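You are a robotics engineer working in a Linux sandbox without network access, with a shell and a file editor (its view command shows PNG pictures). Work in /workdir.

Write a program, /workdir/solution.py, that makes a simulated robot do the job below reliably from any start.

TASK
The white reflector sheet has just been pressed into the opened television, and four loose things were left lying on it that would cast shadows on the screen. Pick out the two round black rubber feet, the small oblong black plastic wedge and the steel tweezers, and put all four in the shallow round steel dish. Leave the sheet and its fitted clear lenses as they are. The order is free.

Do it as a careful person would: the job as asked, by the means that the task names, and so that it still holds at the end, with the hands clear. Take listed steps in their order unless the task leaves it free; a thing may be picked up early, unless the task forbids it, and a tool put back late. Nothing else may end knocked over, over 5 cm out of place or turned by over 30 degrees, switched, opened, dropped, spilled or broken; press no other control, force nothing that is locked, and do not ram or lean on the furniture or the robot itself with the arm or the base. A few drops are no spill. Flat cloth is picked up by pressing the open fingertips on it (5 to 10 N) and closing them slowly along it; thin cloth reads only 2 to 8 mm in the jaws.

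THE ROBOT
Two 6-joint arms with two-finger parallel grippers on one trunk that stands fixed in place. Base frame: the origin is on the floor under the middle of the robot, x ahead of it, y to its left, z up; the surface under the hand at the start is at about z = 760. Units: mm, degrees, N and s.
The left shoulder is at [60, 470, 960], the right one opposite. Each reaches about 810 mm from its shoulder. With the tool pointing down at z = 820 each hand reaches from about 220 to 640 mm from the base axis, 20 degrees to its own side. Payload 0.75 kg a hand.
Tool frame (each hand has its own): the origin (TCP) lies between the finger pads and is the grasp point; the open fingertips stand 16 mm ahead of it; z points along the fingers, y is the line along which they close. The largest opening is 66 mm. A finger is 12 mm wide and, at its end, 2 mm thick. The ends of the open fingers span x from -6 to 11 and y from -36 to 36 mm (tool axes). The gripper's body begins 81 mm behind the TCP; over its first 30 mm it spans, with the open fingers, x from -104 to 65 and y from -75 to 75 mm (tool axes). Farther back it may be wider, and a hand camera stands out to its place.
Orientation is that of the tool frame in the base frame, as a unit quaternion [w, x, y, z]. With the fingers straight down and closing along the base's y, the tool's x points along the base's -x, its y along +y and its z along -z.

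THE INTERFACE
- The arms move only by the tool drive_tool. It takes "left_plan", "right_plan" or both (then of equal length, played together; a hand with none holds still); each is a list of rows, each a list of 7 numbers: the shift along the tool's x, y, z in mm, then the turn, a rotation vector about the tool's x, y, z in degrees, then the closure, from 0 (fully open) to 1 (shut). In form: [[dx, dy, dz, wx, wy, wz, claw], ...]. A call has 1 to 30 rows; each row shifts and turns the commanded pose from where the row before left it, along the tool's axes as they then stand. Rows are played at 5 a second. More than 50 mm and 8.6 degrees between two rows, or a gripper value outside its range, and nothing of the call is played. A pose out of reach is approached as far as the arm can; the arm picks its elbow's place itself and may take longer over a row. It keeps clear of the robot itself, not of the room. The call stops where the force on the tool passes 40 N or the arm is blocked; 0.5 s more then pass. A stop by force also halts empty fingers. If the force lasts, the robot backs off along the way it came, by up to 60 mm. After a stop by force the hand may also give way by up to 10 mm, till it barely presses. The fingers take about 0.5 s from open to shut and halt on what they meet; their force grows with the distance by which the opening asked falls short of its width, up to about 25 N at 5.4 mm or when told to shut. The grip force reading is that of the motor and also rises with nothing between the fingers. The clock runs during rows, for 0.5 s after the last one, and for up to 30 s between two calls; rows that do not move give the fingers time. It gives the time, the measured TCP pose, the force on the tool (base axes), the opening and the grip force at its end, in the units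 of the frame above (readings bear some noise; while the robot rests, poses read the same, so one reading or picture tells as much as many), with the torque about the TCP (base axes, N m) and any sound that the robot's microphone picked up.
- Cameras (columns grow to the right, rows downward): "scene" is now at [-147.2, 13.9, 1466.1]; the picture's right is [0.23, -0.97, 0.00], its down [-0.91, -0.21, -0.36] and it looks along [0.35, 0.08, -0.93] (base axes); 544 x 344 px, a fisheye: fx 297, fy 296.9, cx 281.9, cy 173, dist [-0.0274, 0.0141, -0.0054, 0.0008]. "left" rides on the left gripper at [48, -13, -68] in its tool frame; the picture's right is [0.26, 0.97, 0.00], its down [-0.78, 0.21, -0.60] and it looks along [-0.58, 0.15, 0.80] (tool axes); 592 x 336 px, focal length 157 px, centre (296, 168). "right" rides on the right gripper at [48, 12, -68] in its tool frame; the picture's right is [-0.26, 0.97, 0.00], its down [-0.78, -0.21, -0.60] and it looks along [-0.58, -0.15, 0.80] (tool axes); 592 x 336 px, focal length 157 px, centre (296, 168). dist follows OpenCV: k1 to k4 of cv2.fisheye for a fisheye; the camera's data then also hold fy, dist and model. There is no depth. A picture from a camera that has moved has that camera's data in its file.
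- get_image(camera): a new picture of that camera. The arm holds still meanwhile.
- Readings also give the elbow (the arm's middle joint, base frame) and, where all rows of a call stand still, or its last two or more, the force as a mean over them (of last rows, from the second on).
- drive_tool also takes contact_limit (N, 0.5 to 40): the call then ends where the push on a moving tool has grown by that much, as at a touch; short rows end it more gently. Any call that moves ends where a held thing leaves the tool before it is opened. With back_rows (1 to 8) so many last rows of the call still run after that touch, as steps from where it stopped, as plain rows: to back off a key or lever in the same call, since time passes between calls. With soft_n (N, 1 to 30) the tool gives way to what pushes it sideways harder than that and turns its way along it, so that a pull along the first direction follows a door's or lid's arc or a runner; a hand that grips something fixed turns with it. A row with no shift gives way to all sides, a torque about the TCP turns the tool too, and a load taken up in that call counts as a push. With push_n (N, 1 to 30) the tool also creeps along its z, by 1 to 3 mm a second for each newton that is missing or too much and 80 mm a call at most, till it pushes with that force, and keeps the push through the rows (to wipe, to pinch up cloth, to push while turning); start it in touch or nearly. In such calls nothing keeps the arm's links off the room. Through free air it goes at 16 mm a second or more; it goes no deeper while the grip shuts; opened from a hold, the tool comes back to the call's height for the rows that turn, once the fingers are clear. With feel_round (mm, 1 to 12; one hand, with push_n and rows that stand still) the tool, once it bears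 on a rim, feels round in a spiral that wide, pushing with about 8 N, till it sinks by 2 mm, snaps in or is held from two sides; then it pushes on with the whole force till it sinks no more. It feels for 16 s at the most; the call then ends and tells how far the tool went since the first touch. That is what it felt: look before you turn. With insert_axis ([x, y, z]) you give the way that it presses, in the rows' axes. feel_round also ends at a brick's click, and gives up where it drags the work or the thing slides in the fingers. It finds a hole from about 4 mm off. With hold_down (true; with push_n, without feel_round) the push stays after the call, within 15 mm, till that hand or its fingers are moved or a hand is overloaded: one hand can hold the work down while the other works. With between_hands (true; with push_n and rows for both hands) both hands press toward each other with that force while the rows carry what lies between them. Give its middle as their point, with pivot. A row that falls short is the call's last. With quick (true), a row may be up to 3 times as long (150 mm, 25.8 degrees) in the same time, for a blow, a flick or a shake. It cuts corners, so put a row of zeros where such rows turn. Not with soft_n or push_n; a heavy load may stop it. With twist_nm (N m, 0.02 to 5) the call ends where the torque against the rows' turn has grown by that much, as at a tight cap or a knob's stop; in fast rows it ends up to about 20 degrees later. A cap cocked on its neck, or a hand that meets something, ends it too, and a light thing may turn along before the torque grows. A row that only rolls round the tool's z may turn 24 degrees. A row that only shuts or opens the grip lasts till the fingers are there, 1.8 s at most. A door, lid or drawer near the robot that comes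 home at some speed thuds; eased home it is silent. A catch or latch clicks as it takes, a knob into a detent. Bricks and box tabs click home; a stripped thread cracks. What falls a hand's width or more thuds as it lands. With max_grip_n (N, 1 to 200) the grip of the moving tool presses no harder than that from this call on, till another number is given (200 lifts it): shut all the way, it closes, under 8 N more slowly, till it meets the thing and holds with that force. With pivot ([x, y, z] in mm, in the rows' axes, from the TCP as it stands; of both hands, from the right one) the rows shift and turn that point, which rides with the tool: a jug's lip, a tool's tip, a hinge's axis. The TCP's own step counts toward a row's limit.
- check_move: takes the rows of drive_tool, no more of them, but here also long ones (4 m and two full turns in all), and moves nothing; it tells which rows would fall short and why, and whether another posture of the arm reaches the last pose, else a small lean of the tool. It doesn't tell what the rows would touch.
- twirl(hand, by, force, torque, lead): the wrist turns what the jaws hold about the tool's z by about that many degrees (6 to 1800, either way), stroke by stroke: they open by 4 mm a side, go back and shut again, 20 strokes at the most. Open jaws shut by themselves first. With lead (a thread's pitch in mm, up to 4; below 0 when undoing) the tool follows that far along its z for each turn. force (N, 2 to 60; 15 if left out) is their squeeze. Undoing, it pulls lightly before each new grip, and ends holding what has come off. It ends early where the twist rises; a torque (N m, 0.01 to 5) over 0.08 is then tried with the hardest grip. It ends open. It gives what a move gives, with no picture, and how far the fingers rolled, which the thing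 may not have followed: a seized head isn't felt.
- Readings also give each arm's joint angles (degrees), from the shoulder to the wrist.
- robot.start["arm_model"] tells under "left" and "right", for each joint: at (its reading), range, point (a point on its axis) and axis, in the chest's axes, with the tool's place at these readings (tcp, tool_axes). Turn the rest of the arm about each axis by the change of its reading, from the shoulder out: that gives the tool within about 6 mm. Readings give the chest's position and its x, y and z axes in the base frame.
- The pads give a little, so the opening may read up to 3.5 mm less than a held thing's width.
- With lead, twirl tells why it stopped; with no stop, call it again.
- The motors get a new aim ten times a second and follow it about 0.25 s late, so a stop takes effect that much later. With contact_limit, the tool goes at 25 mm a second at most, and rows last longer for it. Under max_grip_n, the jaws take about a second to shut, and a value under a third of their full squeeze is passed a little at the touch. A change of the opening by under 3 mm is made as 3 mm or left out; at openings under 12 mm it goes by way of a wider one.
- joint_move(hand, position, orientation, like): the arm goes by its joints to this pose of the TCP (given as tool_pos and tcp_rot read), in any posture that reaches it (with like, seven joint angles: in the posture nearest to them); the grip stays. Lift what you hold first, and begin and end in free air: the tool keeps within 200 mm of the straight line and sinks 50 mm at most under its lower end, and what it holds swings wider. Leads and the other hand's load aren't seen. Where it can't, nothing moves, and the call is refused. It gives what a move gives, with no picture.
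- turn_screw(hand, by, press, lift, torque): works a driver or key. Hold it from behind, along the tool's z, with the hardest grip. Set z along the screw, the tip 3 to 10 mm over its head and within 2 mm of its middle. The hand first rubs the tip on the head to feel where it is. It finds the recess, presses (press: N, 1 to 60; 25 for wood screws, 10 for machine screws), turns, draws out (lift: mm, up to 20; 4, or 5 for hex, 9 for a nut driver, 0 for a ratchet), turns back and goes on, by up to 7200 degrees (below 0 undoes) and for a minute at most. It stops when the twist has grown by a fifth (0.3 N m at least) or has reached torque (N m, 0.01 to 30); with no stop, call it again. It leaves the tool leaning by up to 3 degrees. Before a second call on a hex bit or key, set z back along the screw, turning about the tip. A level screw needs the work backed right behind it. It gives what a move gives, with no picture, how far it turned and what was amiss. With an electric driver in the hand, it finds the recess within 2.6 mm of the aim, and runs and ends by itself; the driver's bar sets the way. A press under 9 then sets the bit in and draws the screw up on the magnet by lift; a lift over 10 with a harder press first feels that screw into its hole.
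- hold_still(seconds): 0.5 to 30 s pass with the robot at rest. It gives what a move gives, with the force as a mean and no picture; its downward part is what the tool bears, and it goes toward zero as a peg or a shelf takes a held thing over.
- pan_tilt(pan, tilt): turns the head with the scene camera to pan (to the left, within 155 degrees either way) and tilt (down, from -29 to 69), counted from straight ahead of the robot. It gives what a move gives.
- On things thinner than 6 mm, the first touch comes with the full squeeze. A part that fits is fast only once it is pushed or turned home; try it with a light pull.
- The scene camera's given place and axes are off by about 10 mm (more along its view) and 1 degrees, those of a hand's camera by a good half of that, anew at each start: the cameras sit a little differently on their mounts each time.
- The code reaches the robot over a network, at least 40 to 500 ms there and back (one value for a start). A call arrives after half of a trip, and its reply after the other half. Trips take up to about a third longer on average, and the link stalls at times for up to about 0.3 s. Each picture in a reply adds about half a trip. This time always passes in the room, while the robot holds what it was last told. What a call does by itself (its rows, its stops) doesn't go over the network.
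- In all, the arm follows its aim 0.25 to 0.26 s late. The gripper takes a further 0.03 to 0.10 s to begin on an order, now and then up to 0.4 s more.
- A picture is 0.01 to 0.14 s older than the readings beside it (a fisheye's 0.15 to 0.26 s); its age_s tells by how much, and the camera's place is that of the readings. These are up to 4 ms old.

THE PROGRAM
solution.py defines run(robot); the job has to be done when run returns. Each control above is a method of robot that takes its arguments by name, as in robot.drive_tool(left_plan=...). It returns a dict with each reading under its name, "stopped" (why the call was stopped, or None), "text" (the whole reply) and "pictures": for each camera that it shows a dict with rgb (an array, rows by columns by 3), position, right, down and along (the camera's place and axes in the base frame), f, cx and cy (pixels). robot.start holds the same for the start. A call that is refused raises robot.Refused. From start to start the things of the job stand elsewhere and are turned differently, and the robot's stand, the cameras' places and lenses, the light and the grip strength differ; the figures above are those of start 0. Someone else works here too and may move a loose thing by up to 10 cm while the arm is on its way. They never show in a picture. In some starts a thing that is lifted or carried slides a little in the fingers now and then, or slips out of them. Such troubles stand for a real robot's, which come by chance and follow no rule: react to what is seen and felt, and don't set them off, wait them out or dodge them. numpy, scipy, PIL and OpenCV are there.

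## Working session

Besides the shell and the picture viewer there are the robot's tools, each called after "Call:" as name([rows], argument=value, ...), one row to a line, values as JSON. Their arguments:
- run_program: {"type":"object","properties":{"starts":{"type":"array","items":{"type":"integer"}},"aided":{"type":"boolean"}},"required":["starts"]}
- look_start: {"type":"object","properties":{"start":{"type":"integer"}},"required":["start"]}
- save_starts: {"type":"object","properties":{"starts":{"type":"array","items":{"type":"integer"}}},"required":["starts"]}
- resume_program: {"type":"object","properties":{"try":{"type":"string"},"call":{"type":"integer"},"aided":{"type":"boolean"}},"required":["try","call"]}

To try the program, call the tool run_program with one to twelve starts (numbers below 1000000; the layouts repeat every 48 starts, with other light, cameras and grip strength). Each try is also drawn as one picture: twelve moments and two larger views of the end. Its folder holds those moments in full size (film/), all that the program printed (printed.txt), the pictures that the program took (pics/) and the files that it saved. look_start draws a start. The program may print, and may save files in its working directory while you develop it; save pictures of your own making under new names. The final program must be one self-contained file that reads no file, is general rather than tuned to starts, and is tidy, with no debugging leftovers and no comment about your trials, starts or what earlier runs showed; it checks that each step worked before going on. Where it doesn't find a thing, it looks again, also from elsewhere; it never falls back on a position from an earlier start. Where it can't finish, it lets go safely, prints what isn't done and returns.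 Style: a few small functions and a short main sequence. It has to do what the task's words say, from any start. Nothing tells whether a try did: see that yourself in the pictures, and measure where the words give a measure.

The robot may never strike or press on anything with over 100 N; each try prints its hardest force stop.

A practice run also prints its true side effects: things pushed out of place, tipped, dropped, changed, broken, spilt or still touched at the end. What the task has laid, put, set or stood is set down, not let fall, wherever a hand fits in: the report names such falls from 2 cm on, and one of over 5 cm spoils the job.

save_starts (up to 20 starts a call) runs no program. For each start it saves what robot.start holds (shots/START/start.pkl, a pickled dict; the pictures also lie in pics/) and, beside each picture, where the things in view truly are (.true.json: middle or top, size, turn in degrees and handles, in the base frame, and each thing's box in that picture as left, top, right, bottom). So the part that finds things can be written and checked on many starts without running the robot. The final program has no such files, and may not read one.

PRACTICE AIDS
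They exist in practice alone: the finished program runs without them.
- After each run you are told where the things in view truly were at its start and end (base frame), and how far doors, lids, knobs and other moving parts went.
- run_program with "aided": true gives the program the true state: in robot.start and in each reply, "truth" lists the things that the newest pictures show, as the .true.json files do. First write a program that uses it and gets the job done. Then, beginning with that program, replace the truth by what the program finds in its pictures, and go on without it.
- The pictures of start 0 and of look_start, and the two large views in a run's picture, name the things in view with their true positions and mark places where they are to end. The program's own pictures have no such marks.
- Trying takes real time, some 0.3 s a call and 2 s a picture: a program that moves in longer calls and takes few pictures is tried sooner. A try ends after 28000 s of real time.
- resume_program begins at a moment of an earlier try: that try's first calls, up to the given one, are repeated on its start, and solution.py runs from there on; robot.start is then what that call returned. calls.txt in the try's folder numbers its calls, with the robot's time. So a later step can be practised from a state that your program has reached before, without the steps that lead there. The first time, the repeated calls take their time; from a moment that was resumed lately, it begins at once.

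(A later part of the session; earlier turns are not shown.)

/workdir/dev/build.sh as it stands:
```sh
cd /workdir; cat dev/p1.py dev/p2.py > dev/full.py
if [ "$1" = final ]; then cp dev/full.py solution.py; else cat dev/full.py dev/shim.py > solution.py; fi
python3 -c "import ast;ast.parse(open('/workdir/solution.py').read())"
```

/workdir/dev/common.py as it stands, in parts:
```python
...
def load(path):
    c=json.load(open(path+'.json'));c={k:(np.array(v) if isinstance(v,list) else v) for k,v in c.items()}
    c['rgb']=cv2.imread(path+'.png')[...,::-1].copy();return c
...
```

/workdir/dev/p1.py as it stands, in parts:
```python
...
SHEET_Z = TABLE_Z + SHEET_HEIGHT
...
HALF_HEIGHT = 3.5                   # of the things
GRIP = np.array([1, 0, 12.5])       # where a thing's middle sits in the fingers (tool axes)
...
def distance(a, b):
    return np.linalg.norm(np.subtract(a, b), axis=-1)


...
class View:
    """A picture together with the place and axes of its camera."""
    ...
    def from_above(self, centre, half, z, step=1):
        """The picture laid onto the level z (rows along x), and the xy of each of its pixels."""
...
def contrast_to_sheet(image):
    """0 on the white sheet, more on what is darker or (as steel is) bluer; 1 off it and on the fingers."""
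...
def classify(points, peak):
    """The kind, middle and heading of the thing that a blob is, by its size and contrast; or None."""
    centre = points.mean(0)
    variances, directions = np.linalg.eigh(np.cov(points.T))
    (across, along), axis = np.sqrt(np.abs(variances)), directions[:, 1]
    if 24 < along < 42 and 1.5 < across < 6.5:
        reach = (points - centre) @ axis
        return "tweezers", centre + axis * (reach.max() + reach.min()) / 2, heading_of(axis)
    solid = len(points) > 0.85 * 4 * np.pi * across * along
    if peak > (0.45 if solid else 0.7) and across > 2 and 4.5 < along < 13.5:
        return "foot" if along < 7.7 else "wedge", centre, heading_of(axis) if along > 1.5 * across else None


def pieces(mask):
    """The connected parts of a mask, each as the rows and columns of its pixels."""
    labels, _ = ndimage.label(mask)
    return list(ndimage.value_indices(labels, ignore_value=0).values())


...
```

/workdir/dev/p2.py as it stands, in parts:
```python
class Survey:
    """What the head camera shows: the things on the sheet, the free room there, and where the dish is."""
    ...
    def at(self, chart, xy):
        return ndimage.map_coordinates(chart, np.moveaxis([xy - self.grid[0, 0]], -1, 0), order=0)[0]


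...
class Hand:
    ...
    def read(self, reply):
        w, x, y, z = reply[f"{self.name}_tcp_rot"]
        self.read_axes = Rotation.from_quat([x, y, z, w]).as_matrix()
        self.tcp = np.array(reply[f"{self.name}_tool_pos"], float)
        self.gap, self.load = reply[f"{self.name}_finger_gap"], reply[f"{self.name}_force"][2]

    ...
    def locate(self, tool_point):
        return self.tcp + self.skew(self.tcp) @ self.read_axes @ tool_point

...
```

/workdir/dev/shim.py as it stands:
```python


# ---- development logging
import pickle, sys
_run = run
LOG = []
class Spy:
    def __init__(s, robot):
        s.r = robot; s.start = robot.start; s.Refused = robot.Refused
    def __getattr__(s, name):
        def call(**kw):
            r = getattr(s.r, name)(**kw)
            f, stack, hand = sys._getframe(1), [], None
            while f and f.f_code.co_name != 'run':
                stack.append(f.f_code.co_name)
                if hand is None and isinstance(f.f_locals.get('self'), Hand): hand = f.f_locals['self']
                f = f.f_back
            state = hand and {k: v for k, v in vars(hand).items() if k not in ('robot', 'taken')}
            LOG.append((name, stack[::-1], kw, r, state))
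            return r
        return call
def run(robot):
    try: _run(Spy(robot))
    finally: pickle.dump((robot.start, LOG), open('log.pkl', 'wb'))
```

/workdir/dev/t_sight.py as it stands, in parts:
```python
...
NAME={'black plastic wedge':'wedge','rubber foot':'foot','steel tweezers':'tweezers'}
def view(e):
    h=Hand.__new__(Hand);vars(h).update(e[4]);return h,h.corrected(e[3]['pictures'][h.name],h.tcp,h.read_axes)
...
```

View /workdir/dev/m.png

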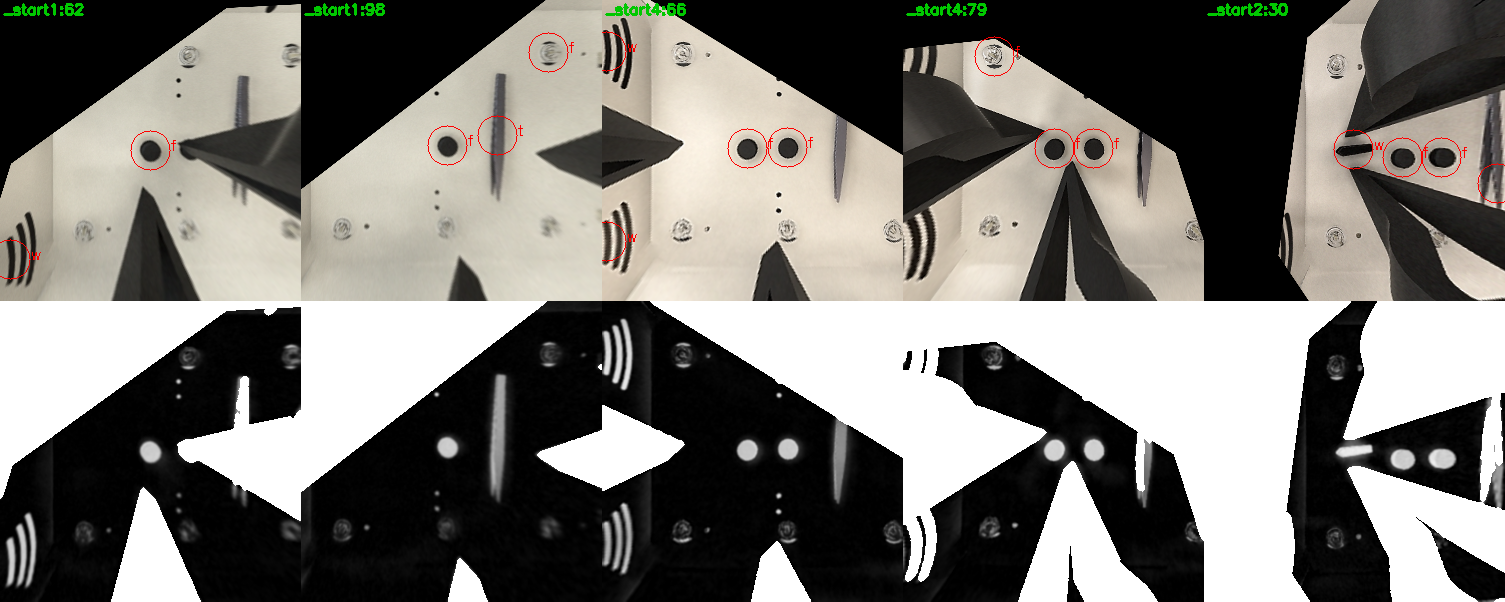

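```bash
cd /workdir; cat > dev/t_stats.py <<'E'
import sys,pickle,json;sys.path.insert(0,'dev');from full import *
from t_sight import view,NAME
from multiprocessing import Pool
def stats(image,grid,tr,tag,tol):
    contrast=contrast_to_sheet(image);cores=np.zeros(contrast.shape,bool);out=[]
    for part in pieces((contrast > 0.15) & (contrast < 1)):
        cores[part] = contrast[part] > np.clip(0.4 * np.percentile(contrast[part], 80), 0.15, 0.4)
    for part in pieces(cores):
        if len(part[0])<=150: continue
        P=grid[part];c=P.mean(0);ac,al=np.sqrt(np.abs(np.linalg.eigvalsh(np.cov(P.T))))
        if not(ac>2 and 4.5<al<13.5) and not (24<al<42 and 1.5<ac<6.5): continue
        k,d=min([(k,distance(c,x)) for k,x in tr]+[('-',tol)],key=lambda t:t[1])
        out.append((k,tag,al,ac,len(P)/(4*np.pi*al*ac),*np.percentile(contrast[part],[50,90]),c))
    return out
def one(run):
    st,L=pickle.load(open(f'runs/{run}/log.pkl','rb'));out=[]
    tr=[]
    for i,e in enumerate(L):
        if e[0]=='get_image' and ('pick' in e[1] or 'calibrate' in e[1]) and 'truth' in e[3]:
            h,v=view(e);g=h.locate(GRIP)[:2]
            tr=[(NAME[t['name']],np.array(t['centre'][:2])) for t in e[3]['truth'] if t['name'] in NAME]
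            out+=stats(*v.from_above(g,150,h.sheet_z+HALF_HEIGHT),tr,f'{run}:{i}',22)
    return out
if __name__=='__main__':
    R=sum(Pool(2).map(one,sys.argv[1:]),[])
    for s in range(24):
        st=pickle.load(open(f'shots/{s}/start.pkl','rb'));v=View(st['pictures']['scene'])
        tr=[(NAME[t['name']],np.array(t['centre'][:2])) for t in json.load(open(f'shots/{s}/pics/000_scene.true.json'))['things'] if t['name'] in NAME]
        S=Survey(st['pictures']['scene'],[0,0]);tr=[(t.kind,t.xy) for t in S.things]
        R+=[(r[0]+'S',)+r[1:] for r in stats(*v.from_above((450,110),330,SHEET_Z+HALF_HEIGHT),tr,f'scene{s}',5) if S.at(S.to_edge,r[-1])>20]
    for k in sorted({r[0] for r in R}):
        for long in (0,1):
            A=[r for r in R if r[0]==k and (r[2]>20)==long]
            if not A: continue
            M=np.array([r[2:7] for r in A]);print(k,len(A),' | '.join(n+' '+' '.join('%.2f'%x for x in np.percentile(M[:,j],[0,5,50,95,100])) for j,n in enumerate(['al','ac','sol','med','p90'])))
            if k[0]=='-': print('   ',[(r[1],*['%.2f'%x for x in r[2:7]]) for r in sorted(A,key=lambda r:-r[5])[:8]])
            elif not long: print('   ',[(r[1],*['%.2f'%x for x in r[2:7]]) for r in sorted(A,key=lambda r:r[5])[:3]])
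E
python3 dev/t_stats.py $(ls runs | grep -E '^01[789]')
```

```text
- 612 al 4.64 4.97 6.29 11.24 13.40 | ac 2.00 2.63 4.17 5.21 10.07 | sol 0.37 0.58 0.77 0.92 1.00 | med 0.16 0.19 0.22 0.36 0.78 | p90 0.18 0.25 0.34 0.58 0.87
    [('018_start4:66', '12.66', '2.16', '0.86', '0.78', '0.87'), ('017_start0:5', '5.80', '5.25', '1.00', '0.78', '0.80'), ('018_start4:68', '12.99', '2.22', '0.90', '0.78', '0.85'), ('018_start4:11', '5.10', '4.38', '1.00', '0.75', '0.81'), ('018_start1:62', '13.27', '2.15', '0.90', '0.72', '0.81'), ('018_start1:189', '8.30', '2.17', '0.96', '0.66', '0.83'), ('018_start4:68', '12.96', '2.47', '0.89', '0.60', '0.70'), ('018_start4:66', '12.69', '2.28', '0.88', '0.58', '0.70')]
- 3 al 26.03 26.58 31.50 33.27 33.47 | ac 3.51 3.51 3.55 5.14 5.31 | sol 0.33 0.40 0.98 0.98 0.99 | med 0.32 0.33 0.42 0.44 0.45 | p90 0.49 0.49 0.49 0.52 0.53
    [('017_start0:5', '33.47', '3.55', '0.99', '0.45', '0.49'), ('017_start0:9', '31.50', '3.51', '0.98', '0.42', '0.49'), ('018_start4:99', '26.03', '5.31', '0.33', '0.32', '0.53')]
-S 5 al 4.88 4.88 5.12 6.42 6.66 | ac 2.52 2.57 2.86 3.13 3.14 | sol 0.79 0.80 0.91 0.94 0.95 | med 0.18 0.18 0.19 0.19 0.19 | p90 0.22 0.22 0.25 0.27 0.27
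    [('scene15', '5.45', '2.77', '0.88', '0.19', '0.27'), ('scene21', '4.89', '3.14', '0.91', '0.19', '0.25'), ('scene14', '6.66', '3.08', '0.79', '0.19', '0.26'), ('scene9', '5.12', '2.52', '0.94', '0.19', '0.23'), ('scene23', '4.88', '2.86', '0.95', '0.18', '0.22')]
foot 319 al 4.88 5.18 5.66 6.71 7.48 | ac 4.35 4.71 5.13 5.37 5.56 | sol 0.99 1.00 1.00 1.00 1.00 | med 0.56 0.57 0.79 0.81 0.83 | p90 0.59 0.61 0.81 0.85 0.88
    [('018_start4:142', '5.29', '5.06', '1.00', '0.56', '0.59'), ('018_start4:158', '5.27', '5.11', '1.00', '0.56', '0.59'), ('018_start4:154', '5.26', '5.11', '1.00', '0.56', '0.59')]
footS 48 al 5.24 5.35 5.65 6.13 6.28 | ac 4.63 4.67 4.94 5.25 5.35 | sol 0.99 0.99 1.00 1.00 1.00 | med 0.53 0.54 0.59 0.69 0.73 | p90 0.72 0.74 0.78 0.84 0.85
    [('scene8', '5.58', '5.20', '1.00', '0.53', '0.74'), ('scene20', '5.80', '4.94', '1.00', '0.53', '0.74'), ('scene8', '5.77', '4.95', '1.00', '0.53', '0.76')]
tweezers 113 al 24.10 25.62 33.30 35.82 37.58 | ac 3.14 3.27 3.87 5.49 6.14 | sol 0.23 0.86 0.98 0.99 0.99 | med 0.27 0.29 0.44 0.60 0.62 | p90 0.42 0.44 0.56 0.70 0.76
tweezersS 24 al 29.93 30.48 33.42 34.98 36.19 | ac 2.64 2.72 3.23 3.49 3.53 | sol 0.96 0.97 0.98 0.99 0.99 | med 0.24 0.25 0.30 0.36 0.38 | p90 0.29 0.30 0.38 0.45 0.48
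wedge 113 al 8.57 8.76 9.45 10.43 10.72 | ac 2.75 2.88 3.25 3.81 4.16 | sol 0.97 0.98 0.98 0.99 0.99 | med 0.40 0.40 0.75 0.84 0.86 | p90 0.65 0.67 0.84 0.90 0.92
    [('018_start14:35', '10.45', '3.81', '0.98', '0.40', '0.67'), ('018_start14:51', '10.34', '3.83', '0.99', '0.40', '0.67'), ('018_start14:55', '10.43', '3.81', '0.98', '0.40', '0.67')]
wedgeS 24 al 8.78 8.84 9.02 9.51 9.80 | ac 3.71 3.75 3.99 4.32 4.42 | sol 0.97 0.97 0.98 0.99 0.99 | med 0.50 0.51 0.56 0.65 0.68 | p90 0.68 0.70 0.77 0.83 0.87
    [('scene13', '8.91', '3.75', '0.98', '0.50', '0.68'), ('scene8', '9.10', '4.03', '0.98', '0.51', '0.70'), ('scene11', '9.52', '4.24', '0.98', '0.52', '0.71')]
```

```bash
cd /workdir; python3 - <<'E'
p=open('dev/p1.py').read()
p=p.replace('''    solid = len(points) > 0.85 * 4 * np.pi * across * along
    if peak > (0.45 if solid else 0.7) and across > 2 and 4.5 < along < 13.5:
''','''    solidity = len(points) / (4 * np.pi * across * along + 1)   # the lenses are fainter and ragged
    if (solidity > 0.95 and peak > 0.48 or solidity > 0.75 and peak > 0.75) and across > 2.5 and 4.5 < along < 13:
''')
open('dev/p1.py','w').write(p)
E
sh dev/build.sh; python3 dev/t_sight.py $(ls runs | grep -E '^01[78]')
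```

```text
017_start0 5 5:FP-tweezers[412. 129.]
017_start1 5 
017_start14 5 
017_start2 5 
018_start1 30 
018_start14 23 
018_start2 42 
018_start3 34 
018_start4 32 
018_start5 24 
```

Call:
run_program(starts=[1,3,4,14], aided=true)

```text
start 1: the program crashed; ended at 339 s after 277 calls; force stops 0; side effects: none; picture: runs/020_start1/film.png
truly, at the start (base frame, mm): black plastic wedge middle [441.0, -50.0, 776.0], turned -82.0 degrees; steel screw dish middle [431.0, -352.0, 774.0], turned -123.0 degrees; rubber foot middle [450.0, -1.0, 776.0], turned -90.0 degrees; rubber foot middle [450.0, 40.0, 775.0], turned -89.0 degrees; steel tweezers middle [439.0, 92.0, 773.0], turned -4.0 degrees; sprung leg of the steel tweezers middle [438.0, 92.0, 776.0], turned to 3.4 degrees (shut 0.0, open 4.0); white reflector sheet middle [451.0, 199.0, 782.0], its own corners [[251.0, 548.0, 809.0], [251.0, -148.0, 809.0], [652.0, -148.0, 808.0], [652.0, 548.0, 808.0]], 100% lying open; opened television middle [450.0, 198.0, 788.0], turned -90.0 degrees; red probe of the LED tester middle [600.0, -273.0, 766.0], turned -98.0 degrees; heart pattern blanket middle [635.0, 93.0, 761.0], its own corners [[260.0, 583.0, 761.0], [260.0, -365.0, 761.0], [1010.0, -365.0, 761.0], [1010.0, 432.0, 761.0]], 100% lying open; black probe of the LED tester middle [630.0, -273.0, 766.0], turned -98.0 degrees
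truly, at the end (base frame, mm): black plastic wedge middle [436.0, -370.0, 770.0], turned -162.0 degrees; steel screw dish middle [430.0, -346.0, 774.0], turned -124.0 degrees; rubber foot middle [443.0, -336.0, 770.0], turned -120.0 degrees; rubber foot middle [411.0, -336.0, 770.0], turned -117.0 degrees; steel tweezers middle [455.0, -337.0, 782.0], turned 18.0 degrees; sprung leg of the steel tweezers middle [454.0, -337.0, 785.0], turned to 3.4 degrees (shut 0.0, open 4.0); white reflector sheet middle [453.0, 200.0, 782.0], its own corners [[252.0, 548.0, 808.0], [253.0, -147.0, 808.0], [654.0, -146.0, 809.0], [653.0, 549.0, 809.0]], 100% lying open; opened television middle [451.0, 199.0, 788.0], turned -90.0 degrees; black lead of the multimeter middle [399.0, 588.0, 746.0]; red probe of the multimeter middle [423.0, 604.0, 764.0], turned 0.0 degrees; red lead of the multimeter middle [439.0, 589.0, 758.0]; red probe of the LED tester middle [600.0, -273.0, 766.0], turned -98.0 degrees; black probe of the LED tester middle [629.0, -273.0, 766.0], turned -98.0 degrees
truly, parts that move: sprung leg of the steel tweezers turns from 0 (shut) to 4 (open) degrees: 3.4 at the start, 3.3 to 3.6 on the way, 3.4 at the end; top drawer of the chest slides from 0 (shut) to 380 (open) mm: 0 at the start, 0 to 0 on the way, 0 at the end
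Trying again: the tweezers is not in the right hand
All four things lie in the dish.
Traceback (most recent call last):
  File "solution.py", line 764, in run
    finally: pickle.dump((robot.start, LOG), open('log.pkl', 'wb'))
             ~~~~~~~~~~~^^^^^^^^^^^^^^^^^^^^^^^^^^^^^^^^^^^^^^^^^^^
_pickle.PicklingError: Can't pickle <class '<run_path>.Thing'>: import of module '<run_path>' failed

start 3: the program crashed; ended at 886 s after 711 calls; force stops 0; side effects: none; picture: runs/020_start3/film.png
truly, at the start (base frame, mm): black plastic wedge middle [441.0, -50.0, 777.0], turned -83.0 degrees; steel screw dish middle [439.0, -335.0, 774.0], turned 61.0 degrees; rubber foot middle [450.0, 0.0, 776.0], turned -90.0 degrees; rubber foot middle [450.0, 40.0, 775.0], turned -87.0 degrees; steel tweezers middle [439.0, 92.0, 773.0], turned -4.0 degrees; sprung leg of the steel tweezers middle [438.0, 92.0, 776.0], turned to 3.4 degrees (shut 0.0, open 4.0); red probe of the LED tester middle [600.0, -272.0, 766.0], turned -98.0 degrees; white reflector sheet middle [451.0, 199.0, 782.0], its own corners [[251.0, 548.0, 809.0], [251.0, -148.0, 809.0], [652.0, -148.0, 808.0], [652.0, 548.0, 808.0]], 100% lying open; opened television middle [450.0, 198.0, 788.0], turned -90.0 degrees; black probe of the LED tester middle [630.0, -272.0, 766.0], turned -98.0 degrees
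truly, at the end (base frame, mm): steel screw dish middle [432.0, -336.0, 776.0], turned 62.0 degrees; steel tweezers middle [455.0, -334.0, 783.0], turned 22.0 degrees; sprung leg of the steel tweezers middle [454.0, -334.0, 786.0], turned to 3.4 degrees (shut 0.0, open 4.0); red probe of the LED tester middle [600.0, -272.0, 766.0], turned -98.0 degrees; black probe of the LED tester middle [630.0, -272.0, 766.0], turned -98.0 degrees; white reflector sheet middle [452.0, 201.0, 782.0], its own corners [[252.0, 550.0, 808.0], [251.0, -146.0, 808.0], [652.0, -146.0, 809.0], [653.0, 549.0, 809.0]], 100% lying open; opened television middle [450.0, 199.0, 788.0], turned -90.0 degrees; black lead of the multimeter middle [399.0, 588.0, 746.0]; red lead of the multimeter middle [439.0, 589.0, 758.0]; white diffuser plate middle [635.0, -695.0, 761.0], turned 0.0 degrees; top drawer of the chest middle [418.0, -540.0, 547.0], slid to 0.0 (shut 0.0, open 380.0); red lead of the LED tester middle [631.0, 194.0, 764.0]
truly, parts that move: sprung leg of the steel tweezers turns from 0 (shut) to 4 (open) degrees: 3.4 at the start, 1.4 to 3.6 on the way, 3.4 at the end; top drawer of the chest slides from 0 (shut) to 380 (open) mm: 0 at the start, 0 to 0 on the way, 0 at the end; second drawer of the chest slides from 0 (shut) to 380 (open) mm: 0 at the start, 0 to 0 on the way, 0 at the end
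Trying again: the dish is not to be seen
Trying again: the dish is not to be seen
Trying again: the dish is not to be seen
Trying again: the dish is not to be seen
Trying again: the dish is not to be seen
Trying again: the dish is not to be seen
Trying again: the dish is not to be seen
Trying again: the dish is not to be seen
Trying again: the dish is not to be seen
Trying again: the dish is not to be seen
Trying again: the dish is not to be seen
Trying again: the dish is not to be seen
Not done: the dish shows 3 of the 3 black things, and no tweezers.
Traceback (most recent call last):
  File "solution.py", line 764, in run
    finally: pickle.dump((robot.start, LOG), open('log.pkl', 'wb'))
             ~~~~~~~~~~~^^^^^^^^^^^^^^^^^^^^^^^^^^^^^^^^^^^^^^^^^^^
_pickle.PicklingError: Can't pickle <class '<run_path>.Thing'>: import of module '<run_path>' failed

start 4: the program crashed; ended at 360 s after 318 calls; force stops 0; side effects: none; picture: runs/020_start4/film.png
truly, at the start (base frame, mm): black plastic wedge middle [442.0, 0.0, 776.0], turned -81.0 degrees; steel screw dish middle [386.0, -211.0, 774.0], turned 116.0 degrees; rubber foot middle [450.0, 50.0, 776.0], turned -89.0 degrees; rubber foot middle [450.0, 90.0, 775.0], turned -89.0 degrees; steel tweezers middle [439.0, 142.0, 773.0], turned -4.0 degrees; white reflector sheet middle [451.0, 249.0, 782.0], its own corners [[251.0, 598.0, 809.0], [251.0, -98.0, 809.0], [652.0, -98.0, 808.0], [652.0, 598.0, 808.0]], 100% lying open; opened television middle [450.0, 248.0, 788.0], turned -90.0 degrees; sprung leg of the steel tweezers middle [438.0, 142.0, 776.0], turned to 3.4 degrees (shut 0.0, open 4.0); red probe of the LED tester middle [600.0, -223.0, 766.0], turned -98.0 degrees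; heart pattern blanket middle [635.0, 143.0, 761.0], its own corners [[260.0, 633.0, 761.0], [260.0, -315.0, 761.0], [1010.0, -315.0, 761.0], [1010.0, 482.0, 761.0]], 100% lying open; black probe of the LED tester middle [630.0, -223.0, 766.0], turned -98.0 degrees
truly, at the end (base frame, mm): black plastic wedge middle [393.0, -232.0, 770.0], turned -160.0 degrees; steel screw dish middle [387.0, -209.0, 774.0], turned 115.0 degrees; rubber foot middle [402.0, -196.0, 770.0], turned -93.0 degrees; rubber foot middle [371.0, -196.0, 770.0], turned -97.0 degrees; steel tweezers middle [410.0, -205.0, 781.0], turned 24.0 degrees; sprung leg of the steel tweezers middle [409.0, -205.0, 784.0], turned to 3.4 degrees (shut 0.0, open 4.0); white reflector sheet middle [452.0, 250.0, 782.0], its own corners [[251.0, 598.0, 808.0], [252.0, -97.0, 808.0], [653.0, -96.0, 809.0], [652.0, 599.0, 809.0]], 100% lying open; opened television middle [450.0, 248.0, 788.0], turned -90.0 degrees; red probe of the LED tester middle [600.0, -223.0, 766.0], turned -98.0 degrees; black lead of the multimeter middle [399.0, 638.0, 746.0]; red lead of the multimeter middle [439.0, 639.0, 758.0]; black probe of the LED tester middle [630.0, -223.0, 766.0], turned -98.0 degrees
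truly, parts that move: sprung leg of the steel tweezers turns from 0 (shut) to 4 (open) degrees: 3.4 at the start, 2.8 to 3.6 on the way, 3.4 at the end; top drawer of the chest slides from 0 (shut) to 380 (open) mm: 0 at the start, 0 to 0 on the way, 0 at the end
All four things lie in the dish.
Traceback (most recent call last):
  File "solution.py", line 764, in run
    finally: pickle.dump((robot.start, LOG), open('log.pkl', 'wb'))
             ~~~~~~~~~~~^^^^^^^^^^^^^^^^^^^^^^^^^^^^^^^^^^^^^^^^^^^
_pickle.PicklingError: Can't pickle <class '<run_path>.Thing'>: import of module '<run_path>' failed

start 14: the program crashed; ended at 418 s after 355 calls; force stops 0; side effects: none; picture: runs/020_start14/film.png
truly, at the start (base frame, mm): black plastic wedge middle [491.0, 50.0, 777.0], turned -84.0 degrees; steel screw dish middle [479.0, -139.0, 774.0], turned -96.0 degrees; rubber foot middle [500.0, 140.0, 775.0], turned -89.0 degrees; steel tweezers middle [489.0, 192.0, 773.0], turned -4.0 degrees; sprung leg of the steel tweezers middle [488.0, 192.0, 776.0], turned to 3.4 degrees (shut 0.0, open 4.0); white reflector sheet middle [501.0, 299.0, 782.0], its own corners [[301.0, 648.0, 809.0], [301.0, -48.0, 809.0], [702.0, -48.0, 808.0], [702.0, 648.0, 808.0]], 100% lying open; opened television middle [500.0, 298.0, 788.0], turned -90.0 degrees
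truly, at the end (base frame, mm): black plastic wedge middle [482.0, -166.0, 770.0], turned 9.0 degrees; steel screw dish middle [481.0, -147.0, 774.0], turned -96.0 degrees; rubber foot middle [493.0, -129.0, 770.0], turned -94.0 degrees; steel tweezers middle [501.0, -137.0, 781.0], turned 27.0 degrees; white reflector sheet middle [501.0, 301.0, 782.0], its own corners [[301.0, 649.0, 809.0], [302.0, -47.0, 808.0], [702.0, -46.0, 808.0], [702.0, 650.0, 808.0]], 100% lying open; opened television middle [500.0, 299.0, 788.0], turned -90.0 degrees; sprung leg of the steel tweezers middle [500.0, -137.0, 784.0], turned to 3.4 degrees (shut 0.0, open 4.0); red probe of the LED tester middle [650.0, -172.0, 766.0], turned -98.0 degrees; black lead of the multimeter middle [449.0, 688.0, 746.0]; red lead of the multimeter middle [489.0, 690.0, 758.0]; black probe of the LED tester middle [680.0, -172.0, 766.0], turned -98.0 degrees
truly, parts that move: sprung leg of the steel tweezers turns from 0 (shut) to 4 (open) degrees: 3.4 at the start, 2.3 to 3.4 on the way, 3.4 at the end; top drawer of the chest slides from 0 (shut) to 380 (open) mm: 0 at the start, 0 to 0 on the way, 0 at the end
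All four things lie in the dish.
Traceback (most recent call last):
  File "solution.py", line 764, in run
    finally: pickle.dump((robot.start, LOG), open('log.pkl', 'wb'))
             ~~~~~~~~~~~^^^^^^^^^^^^^^^^^^^^^^^^^^^^^^^^^^^^^^^^^^^
_pickle.PicklingError: Can't pickle <class '<run_path>.Thing'>: import of module '<run_path>' failed
```

```bash
cd /workdir; sed -i "s/{k: v for k, v in vars(hand).items() if k not in ('robot', 'taken')}/{k: tuple(v) if isinstance(v, tuple) else v for k, v in vars(hand).items() if k != 'robot'}/" dev/shim.py; sh dev/build.sh; ls runs/020_start3/pics | wc -l; ls runs/020_start3/pics | grep png | tr '\n' ' ' | cut -c1-1500; cat dev/montage.py; grep -n -i -E "stopp|left " runs/020_start3/calls.txt | head; head -5 runs/020_start3/calls.txt
```

```text
526
000_left.png 000_right.png 000_scene.png 005_scene.png 007_right.png 009_right.png 012_right.png 014_right.png 016_right.png 019_scene.png 021_right.png 024_right.png 026_right.png 033_right.png 040_right.png 047_right.png 054_right.png 071_scene.png 073_right.png 076_right.png 078_right.png 083_right.png 090_right.png 097_right.png 105_right.png 120_scene.png 122_right.png 125_right.png 127_right.png 132_right.png 138_right.png 144_right.png 151_right.png 166_scene.png 168_right.png 171_left.png 174_left.png 176_left.png 178_left.png 180_left.png 182_left.png 184_left.png 190_left.png 197_left.png 212_scene.png 214_right.png 217_left.png 219_left.png 224_left.png 232_left.png 248_scene.png 250_right.png 253_left.png 255_left.png 259_left.png 267_left.png 282_scene.png 284_right.png 287_left.png 289_left.png 294_left.png 301_left.png 316_scene.png 318_right.png 320_right.png 322_right.png 328_right.png 335_right.png 341_right.png 345_right.png 367_scene.png 369_right.png 371_right.png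 373_right.png 375_right.png 377_right.png 379_right.png 381_right.png 383_right.png 385_right.png 388_right.png 390_right.png 392_right.png 394_right.png 396_right.png 398_right.png 400_right.png 402_scene.png 404_right.png 406_right.png 408_right.png 410_right.png 412_right.png 414_right.png 416_right.png 418_right.png 420_right.png 422_right.png 425_right.png 427_right.png 429_right.png 431_right.png 433_right.png 435_scene.png 437_right.png 439_right.png 441_right.png 443_right.png 445_right.
import sys,cv2,numpy as np
out,cols,scale=sys.argv[1],int(sys.argv[2]),float(sys.argv[3])
ims=[]
for f in sys.argv[4:]:
    im=cv2.imread(f); o=np.zeros((344,592,3),np.uint8); im=im[:344,:592]; o[:im.shape[0],:im.shape[1]]=im
    o=cv2.resize(o,None,fx=scale,fy=scale,interpolation=cv2.INTER_CUBIC)
    cv2.putText(o,f.split('/')[-1],(3,14),0,0.5,(0,255,0),1);ims.append(o)
while len(ims)%cols: ims.append(np.zeros_like(ims[0]))
cv2.imwrite(out,np.vstack([np.hstack(ims[i:i+cols]) for i in range(0,len(ims),cols)]))
1 1.2 s pan_tilt
2 3.8 s drive_tool
3 5.5 s drive_tool
4 5.7 s get_image
5 8.7 s drive_tool
```

View /workdir/runs/020_start3/film.png

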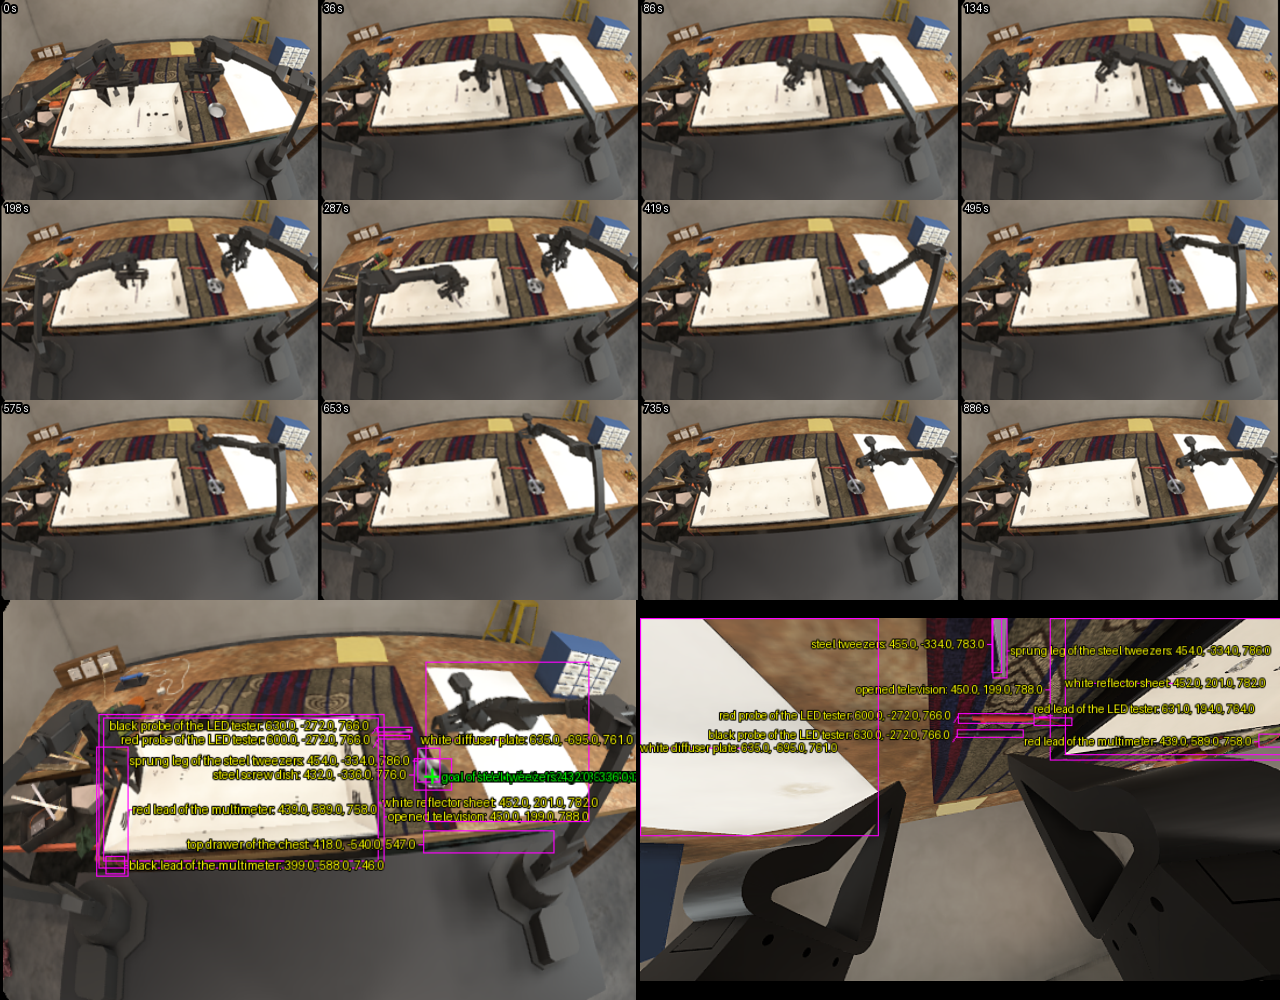

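Call:
run_program(starts=[3], aided=true)

```text
start 3: the program ran to its end; ended at 926 s after 712 calls; force stops 0; side effects: none; picture: runs/021_start3/film.png
truly, at the start (base frame, mm): black plastic wedge middle [441.0, -50.0, 777.0], turned -83.0 degrees; steel screw dish middle [439.0, -335.0, 774.0], turned 61.0 degrees; rubber foot middle [450.0, 0.0, 776.0], turned -90.0 degrees; rubber foot middle [450.0, 40.0, 775.0], turned -87.0 degrees; steel tweezers middle [439.0, 92.0, 773.0], turned -4.0 degrees; sprung leg of the steel tweezers middle [438.0, 92.0, 776.0], turned to 3.4 degrees (shut 0.0, open 4.0); red probe of the LED tester middle [600.0, -272.0, 766.0], turned -98.0 degrees; white reflector sheet middle [451.0, 199.0, 782.0], its own corners [[251.0, 548.0, 809.0], [251.0, -148.0, 809.0], [652.0, -148.0, 808.0], [652.0, 548.0, 808.0]], 100% lying open; opened television middle [450.0, 198.0, 788.0], turned -90.0 degrees; black probe of the LED tester middle [630.0, -272.0, 766.0], turned -98.0 degrees
truly, at the end (base frame, mm): black plastic wedge middle [443.0, -355.0, 770.0], turned -152.0 degrees; steel screw dish middle [437.0, -334.0, 774.0], turned 66.0 degrees; rubber foot middle [450.0, -317.0, 770.0], turned -115.0 degrees; steel tweezers middle [460.0, -329.0, 781.0], turned 26.0 degrees; sprung leg of the steel tweezers middle [459.0, -330.0, 784.0], turned to 3.4 degrees (shut 0.0, open 4.0); red probe of the LED tester middle [600.0, -272.0, 766.0], turned -98.0 degrees; black probe of the LED tester middle [630.0, -272.0, 766.0], turned -98.0 degrees; white reflector sheet middle [452.0, 201.0, 782.0], its own corners [[251.0, 549.0, 808.0], [253.0, -146.0, 808.0], [653.0, -145.0, 808.0],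 [652.0, 550.0, 809.0]], 100% lying open; opened television middle [451.0, 199.0, 788.0], turned -90.0 degrees; black lead of the multimeter middle [399.0, 588.0, 746.0]; red lead of the multimeter middle [439.0, 590.0, 758.0]; top drawer of the chest middle [418.0, -540.0, 547.0], slid to 0.0 (shut 0.0, open 380.0); white diffuser plate middle [635.0, -695.0, 761.0], turned 0.0 degrees
truly, parts that move: sprung leg of the steel tweezers turns from 0 (shut) to 4 (open) degrees: 3.4 at the start, 3.2 to 3.6 on the way, 3.4 at the end; top drawer of the chest slides from 0 (shut) to 380 (open) mm: 0 at the start, 0 to 0 on the way, 0 at the end; second drawer of the chest slides from 0 (shut) to 380 (open) mm: 0 at the start, 0 to 0 on the way, 0 at the end
Trying again: the dish is not to be seen
Trying again: the dish is not to be seen
Trying again: the dish is not to be seen
Trying again: the dish is not to be seen
Not done: the dish shows 3 of the 3 black things, and no tweezers.
```

```bash
cd /workdir; python3 dev/lg.py 021_start3 | grep -E "PIC scene|lay_down/let_go/fingers|put_in_dish/let_go/fingers" | cut -c1-170 | head -40
```

```text
3 PIC scene survey None W[441,-50,777] D[439,-335,774] F[450,0,776] F[450,40,775] T[439,92,773]
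15 PIC scene survey/survey None W[441,-50,777] D[439,-335,774] F[450,0,776] F[450,40,775] T[439,92,773]
52 67 r move/put_in_dish/let_go/fingers [ 447.7 -352.9  781.7] lag [2.1 2.7 7.1] r [ 0.6 -0.5 -0.1] F [1.1 0.2 1.6] g 18.1  
56 PIC scene survey None W[441,-357,770] D[438,-335,774] F[450,0,776] F[449,40,775]
94 120 r move/put_in_dish/let_go/fingers [ 455.1 -319.4  782.9] lag [4.4 2.8 7.2] r [ 0.9 -0.9  0. ] F [-1.1 -0.7  5.3] g 26.2  
98 PIC scene survey None W[441,-356,770] D[439,-336,774] F[454,-321,770] F[450,42,775]
134 172 r move/put_in_dish/let_go/fingers [ 423.  -320.5  783.7] lag [4.5 1.5 6.9] r [ 0.8 -0.9 -0.2] F [ 0.2 -0.7  3.4] g 25.9  
138 PIC scene survey None W[442,-355,770] D[440,-337,774] F[454,-320,770] F[424,-322,770] T[438,93,773]
176 222 l move/lay_down/let_go/fingers [388.1  -7.4 793.3] lag [ 0.3 -0.7  5.6] r [-0.2 -0.1  0. ] F [ 6.  -9.2  3.6] g 18.9  
180 PIC scene survey None W[442,-355,770] D[440,-337,774] F[454,-320,770] F[424,-322,770] T[402,-9,774]
208 265 l move/lay_down/let_go/fingers [383.1  95.4 793.1] lag [-0.7 -2.4  4.4] r [-0.3  0.3  0.1] F [-12.1  15.2   2.5] g 18.9  
212 PIC scene survey None W[442,-355,770] D[440,-337,774] F[454,-320,770] F[424,-322,770] T[393,110,773]
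240 307 l move/lay_down/let_go/fingers [388.4  -8.7 796.7] lag [-0.6 -4.5 10.3] r [-0.6 -0.2 -0.1] F [ 3.7 -5.3  4.4] g 18.9  
244 PIC scene survey None W[442,-355,770] D[440,-337,774] F[454,-320,770] F[424,-322,770] T[400,-8,774]
271 349 l move/lay_down/let_go/fingers [383.3  94.9 797.5] lag [-1.4 -0.3  6. ] r [-0.2  0.2  0.1] F [-10.9  13.4   1.7] g 18.9  
275 PIC scene survey None W[442,-355,770] D[440,-337,774] F[454,-320,770] F[424,-322,770] T[393,110,773]
304 393 l move/lay_down/let_go/fingers [388.1  -7.5 794.2] lag [-0.5 -2.4  6.6] r [-0.3 -0.4  0.1] F [ 6.1 -9.1  2.9] g 18.9  
308 PIC scene survey None W[442,-355,770] D[440,-337,774] F[454,-320,770] F[424,-322,770] T[403,-9,774]
336 436 l move/lay_down/let_go/fingers [384.   95.7 795.2] lag [ 1.9 -1.7  8.1] r [-0.7 -0.5  0.2] F [ 3.6 -5.1  4.9] g 18.9  
340 PIC scene survey None W[442,-355,770] D[440,-337,774] F[454,-320,770] F[424,-322,770] T[394,110,773]
368 479 l move/lay_down/let_go/fingers [388.6  -6.7 794.2] lag [ 0.6 -0.5  6.3] r [-0.1 -0.3 -0.2] F [-5.9 11.4  2.1] g 18.9  
372 PIC scene survey None W[442,-355,770] D[440,-337,774] F[454,-320,770] F[424,-322,770] T[401,-7,774]
400 522 l move/lay_down/let_go/fingers [387.7  87.  793.2] lag [ 0.3 -0.3  6.9] r [-0.5 -0.4  0. ] F [-9.7 13.3  2.4] g 18.9  
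404 PIC scene survey None W[442,-355,770] D[440,-337,774] F[454,-320,770] F[424,-322,770] T[400,100,773]
433 564 l move/lay_down/let_go/fingers [389.2  -6.8 790.8] lag [-0.4 -0.9  6.4] r [-0.2 -0.6 -0. ] F [ 3.  -3.6  3.4] g 18.9  
437 PIC scene survey None W[442,-355,770] D[440,-337,774] F[454,-320,770] F[424,-322,770] T[401,-7,774]
465 608 l move/lay_down/let_go/fingers [383.3  95.2 792.9] lag [-0.5 -1.4  5.5] r [-0.5 -0.7 -0.4] F [-3.9  7.2  3.3] g 18.9  
469 PIC scene survey None W[442,-355,770] D[440,-337,774] F[454,-320,770] F[424,-322,770] T[394,109,773]
498 651 l move/lay_down/let_go/fingers [388.8  -7.8 794.6] lag [-0.4 -2.5  7.9] r [-0.3 -0.5 -0.2] F [ 2.2 -2.3  2.1] g 18.9  
502 PIC scene survey None W[442,-355,770] D[440,-337,774] F[454,-320,770] F[424,-322,770] T[400,-6,774]
531 696 l move/lay_down/let_go/fingers [437.2  53.  794.7] lag [-2.5 -1.6  6.6] r [-0.2 -0.6 -0.4] F [-11.4  14.5   2.2] g 18.9  
535 PIC scene survey None W[442,-355,770] D[440,-337,774] F[454,-320,770] F[424,-322,770] T[450,68,773]
575 759 r move/put_in_dish/let_go/fingers [ 446.2 -337.6  794.7] lag [-6.4 -1.1  6.4] r [-1.5  5.9  0.5] F [0.9 1.9 3.5] g 18.6  
580 PIC scene survey None W[443,-358,770] D[440,-337,774] F[454,-320,770] F[424,-322,770] T[462,-333,781]
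613 PIC scene survey None D[439,-336,774] T[461,-332,781]
646 PIC scene survey None D[438,-335,774] T[461,-331,781]
679 PIC scene survey None D[438,-334,774] T[460,-329,781]
```

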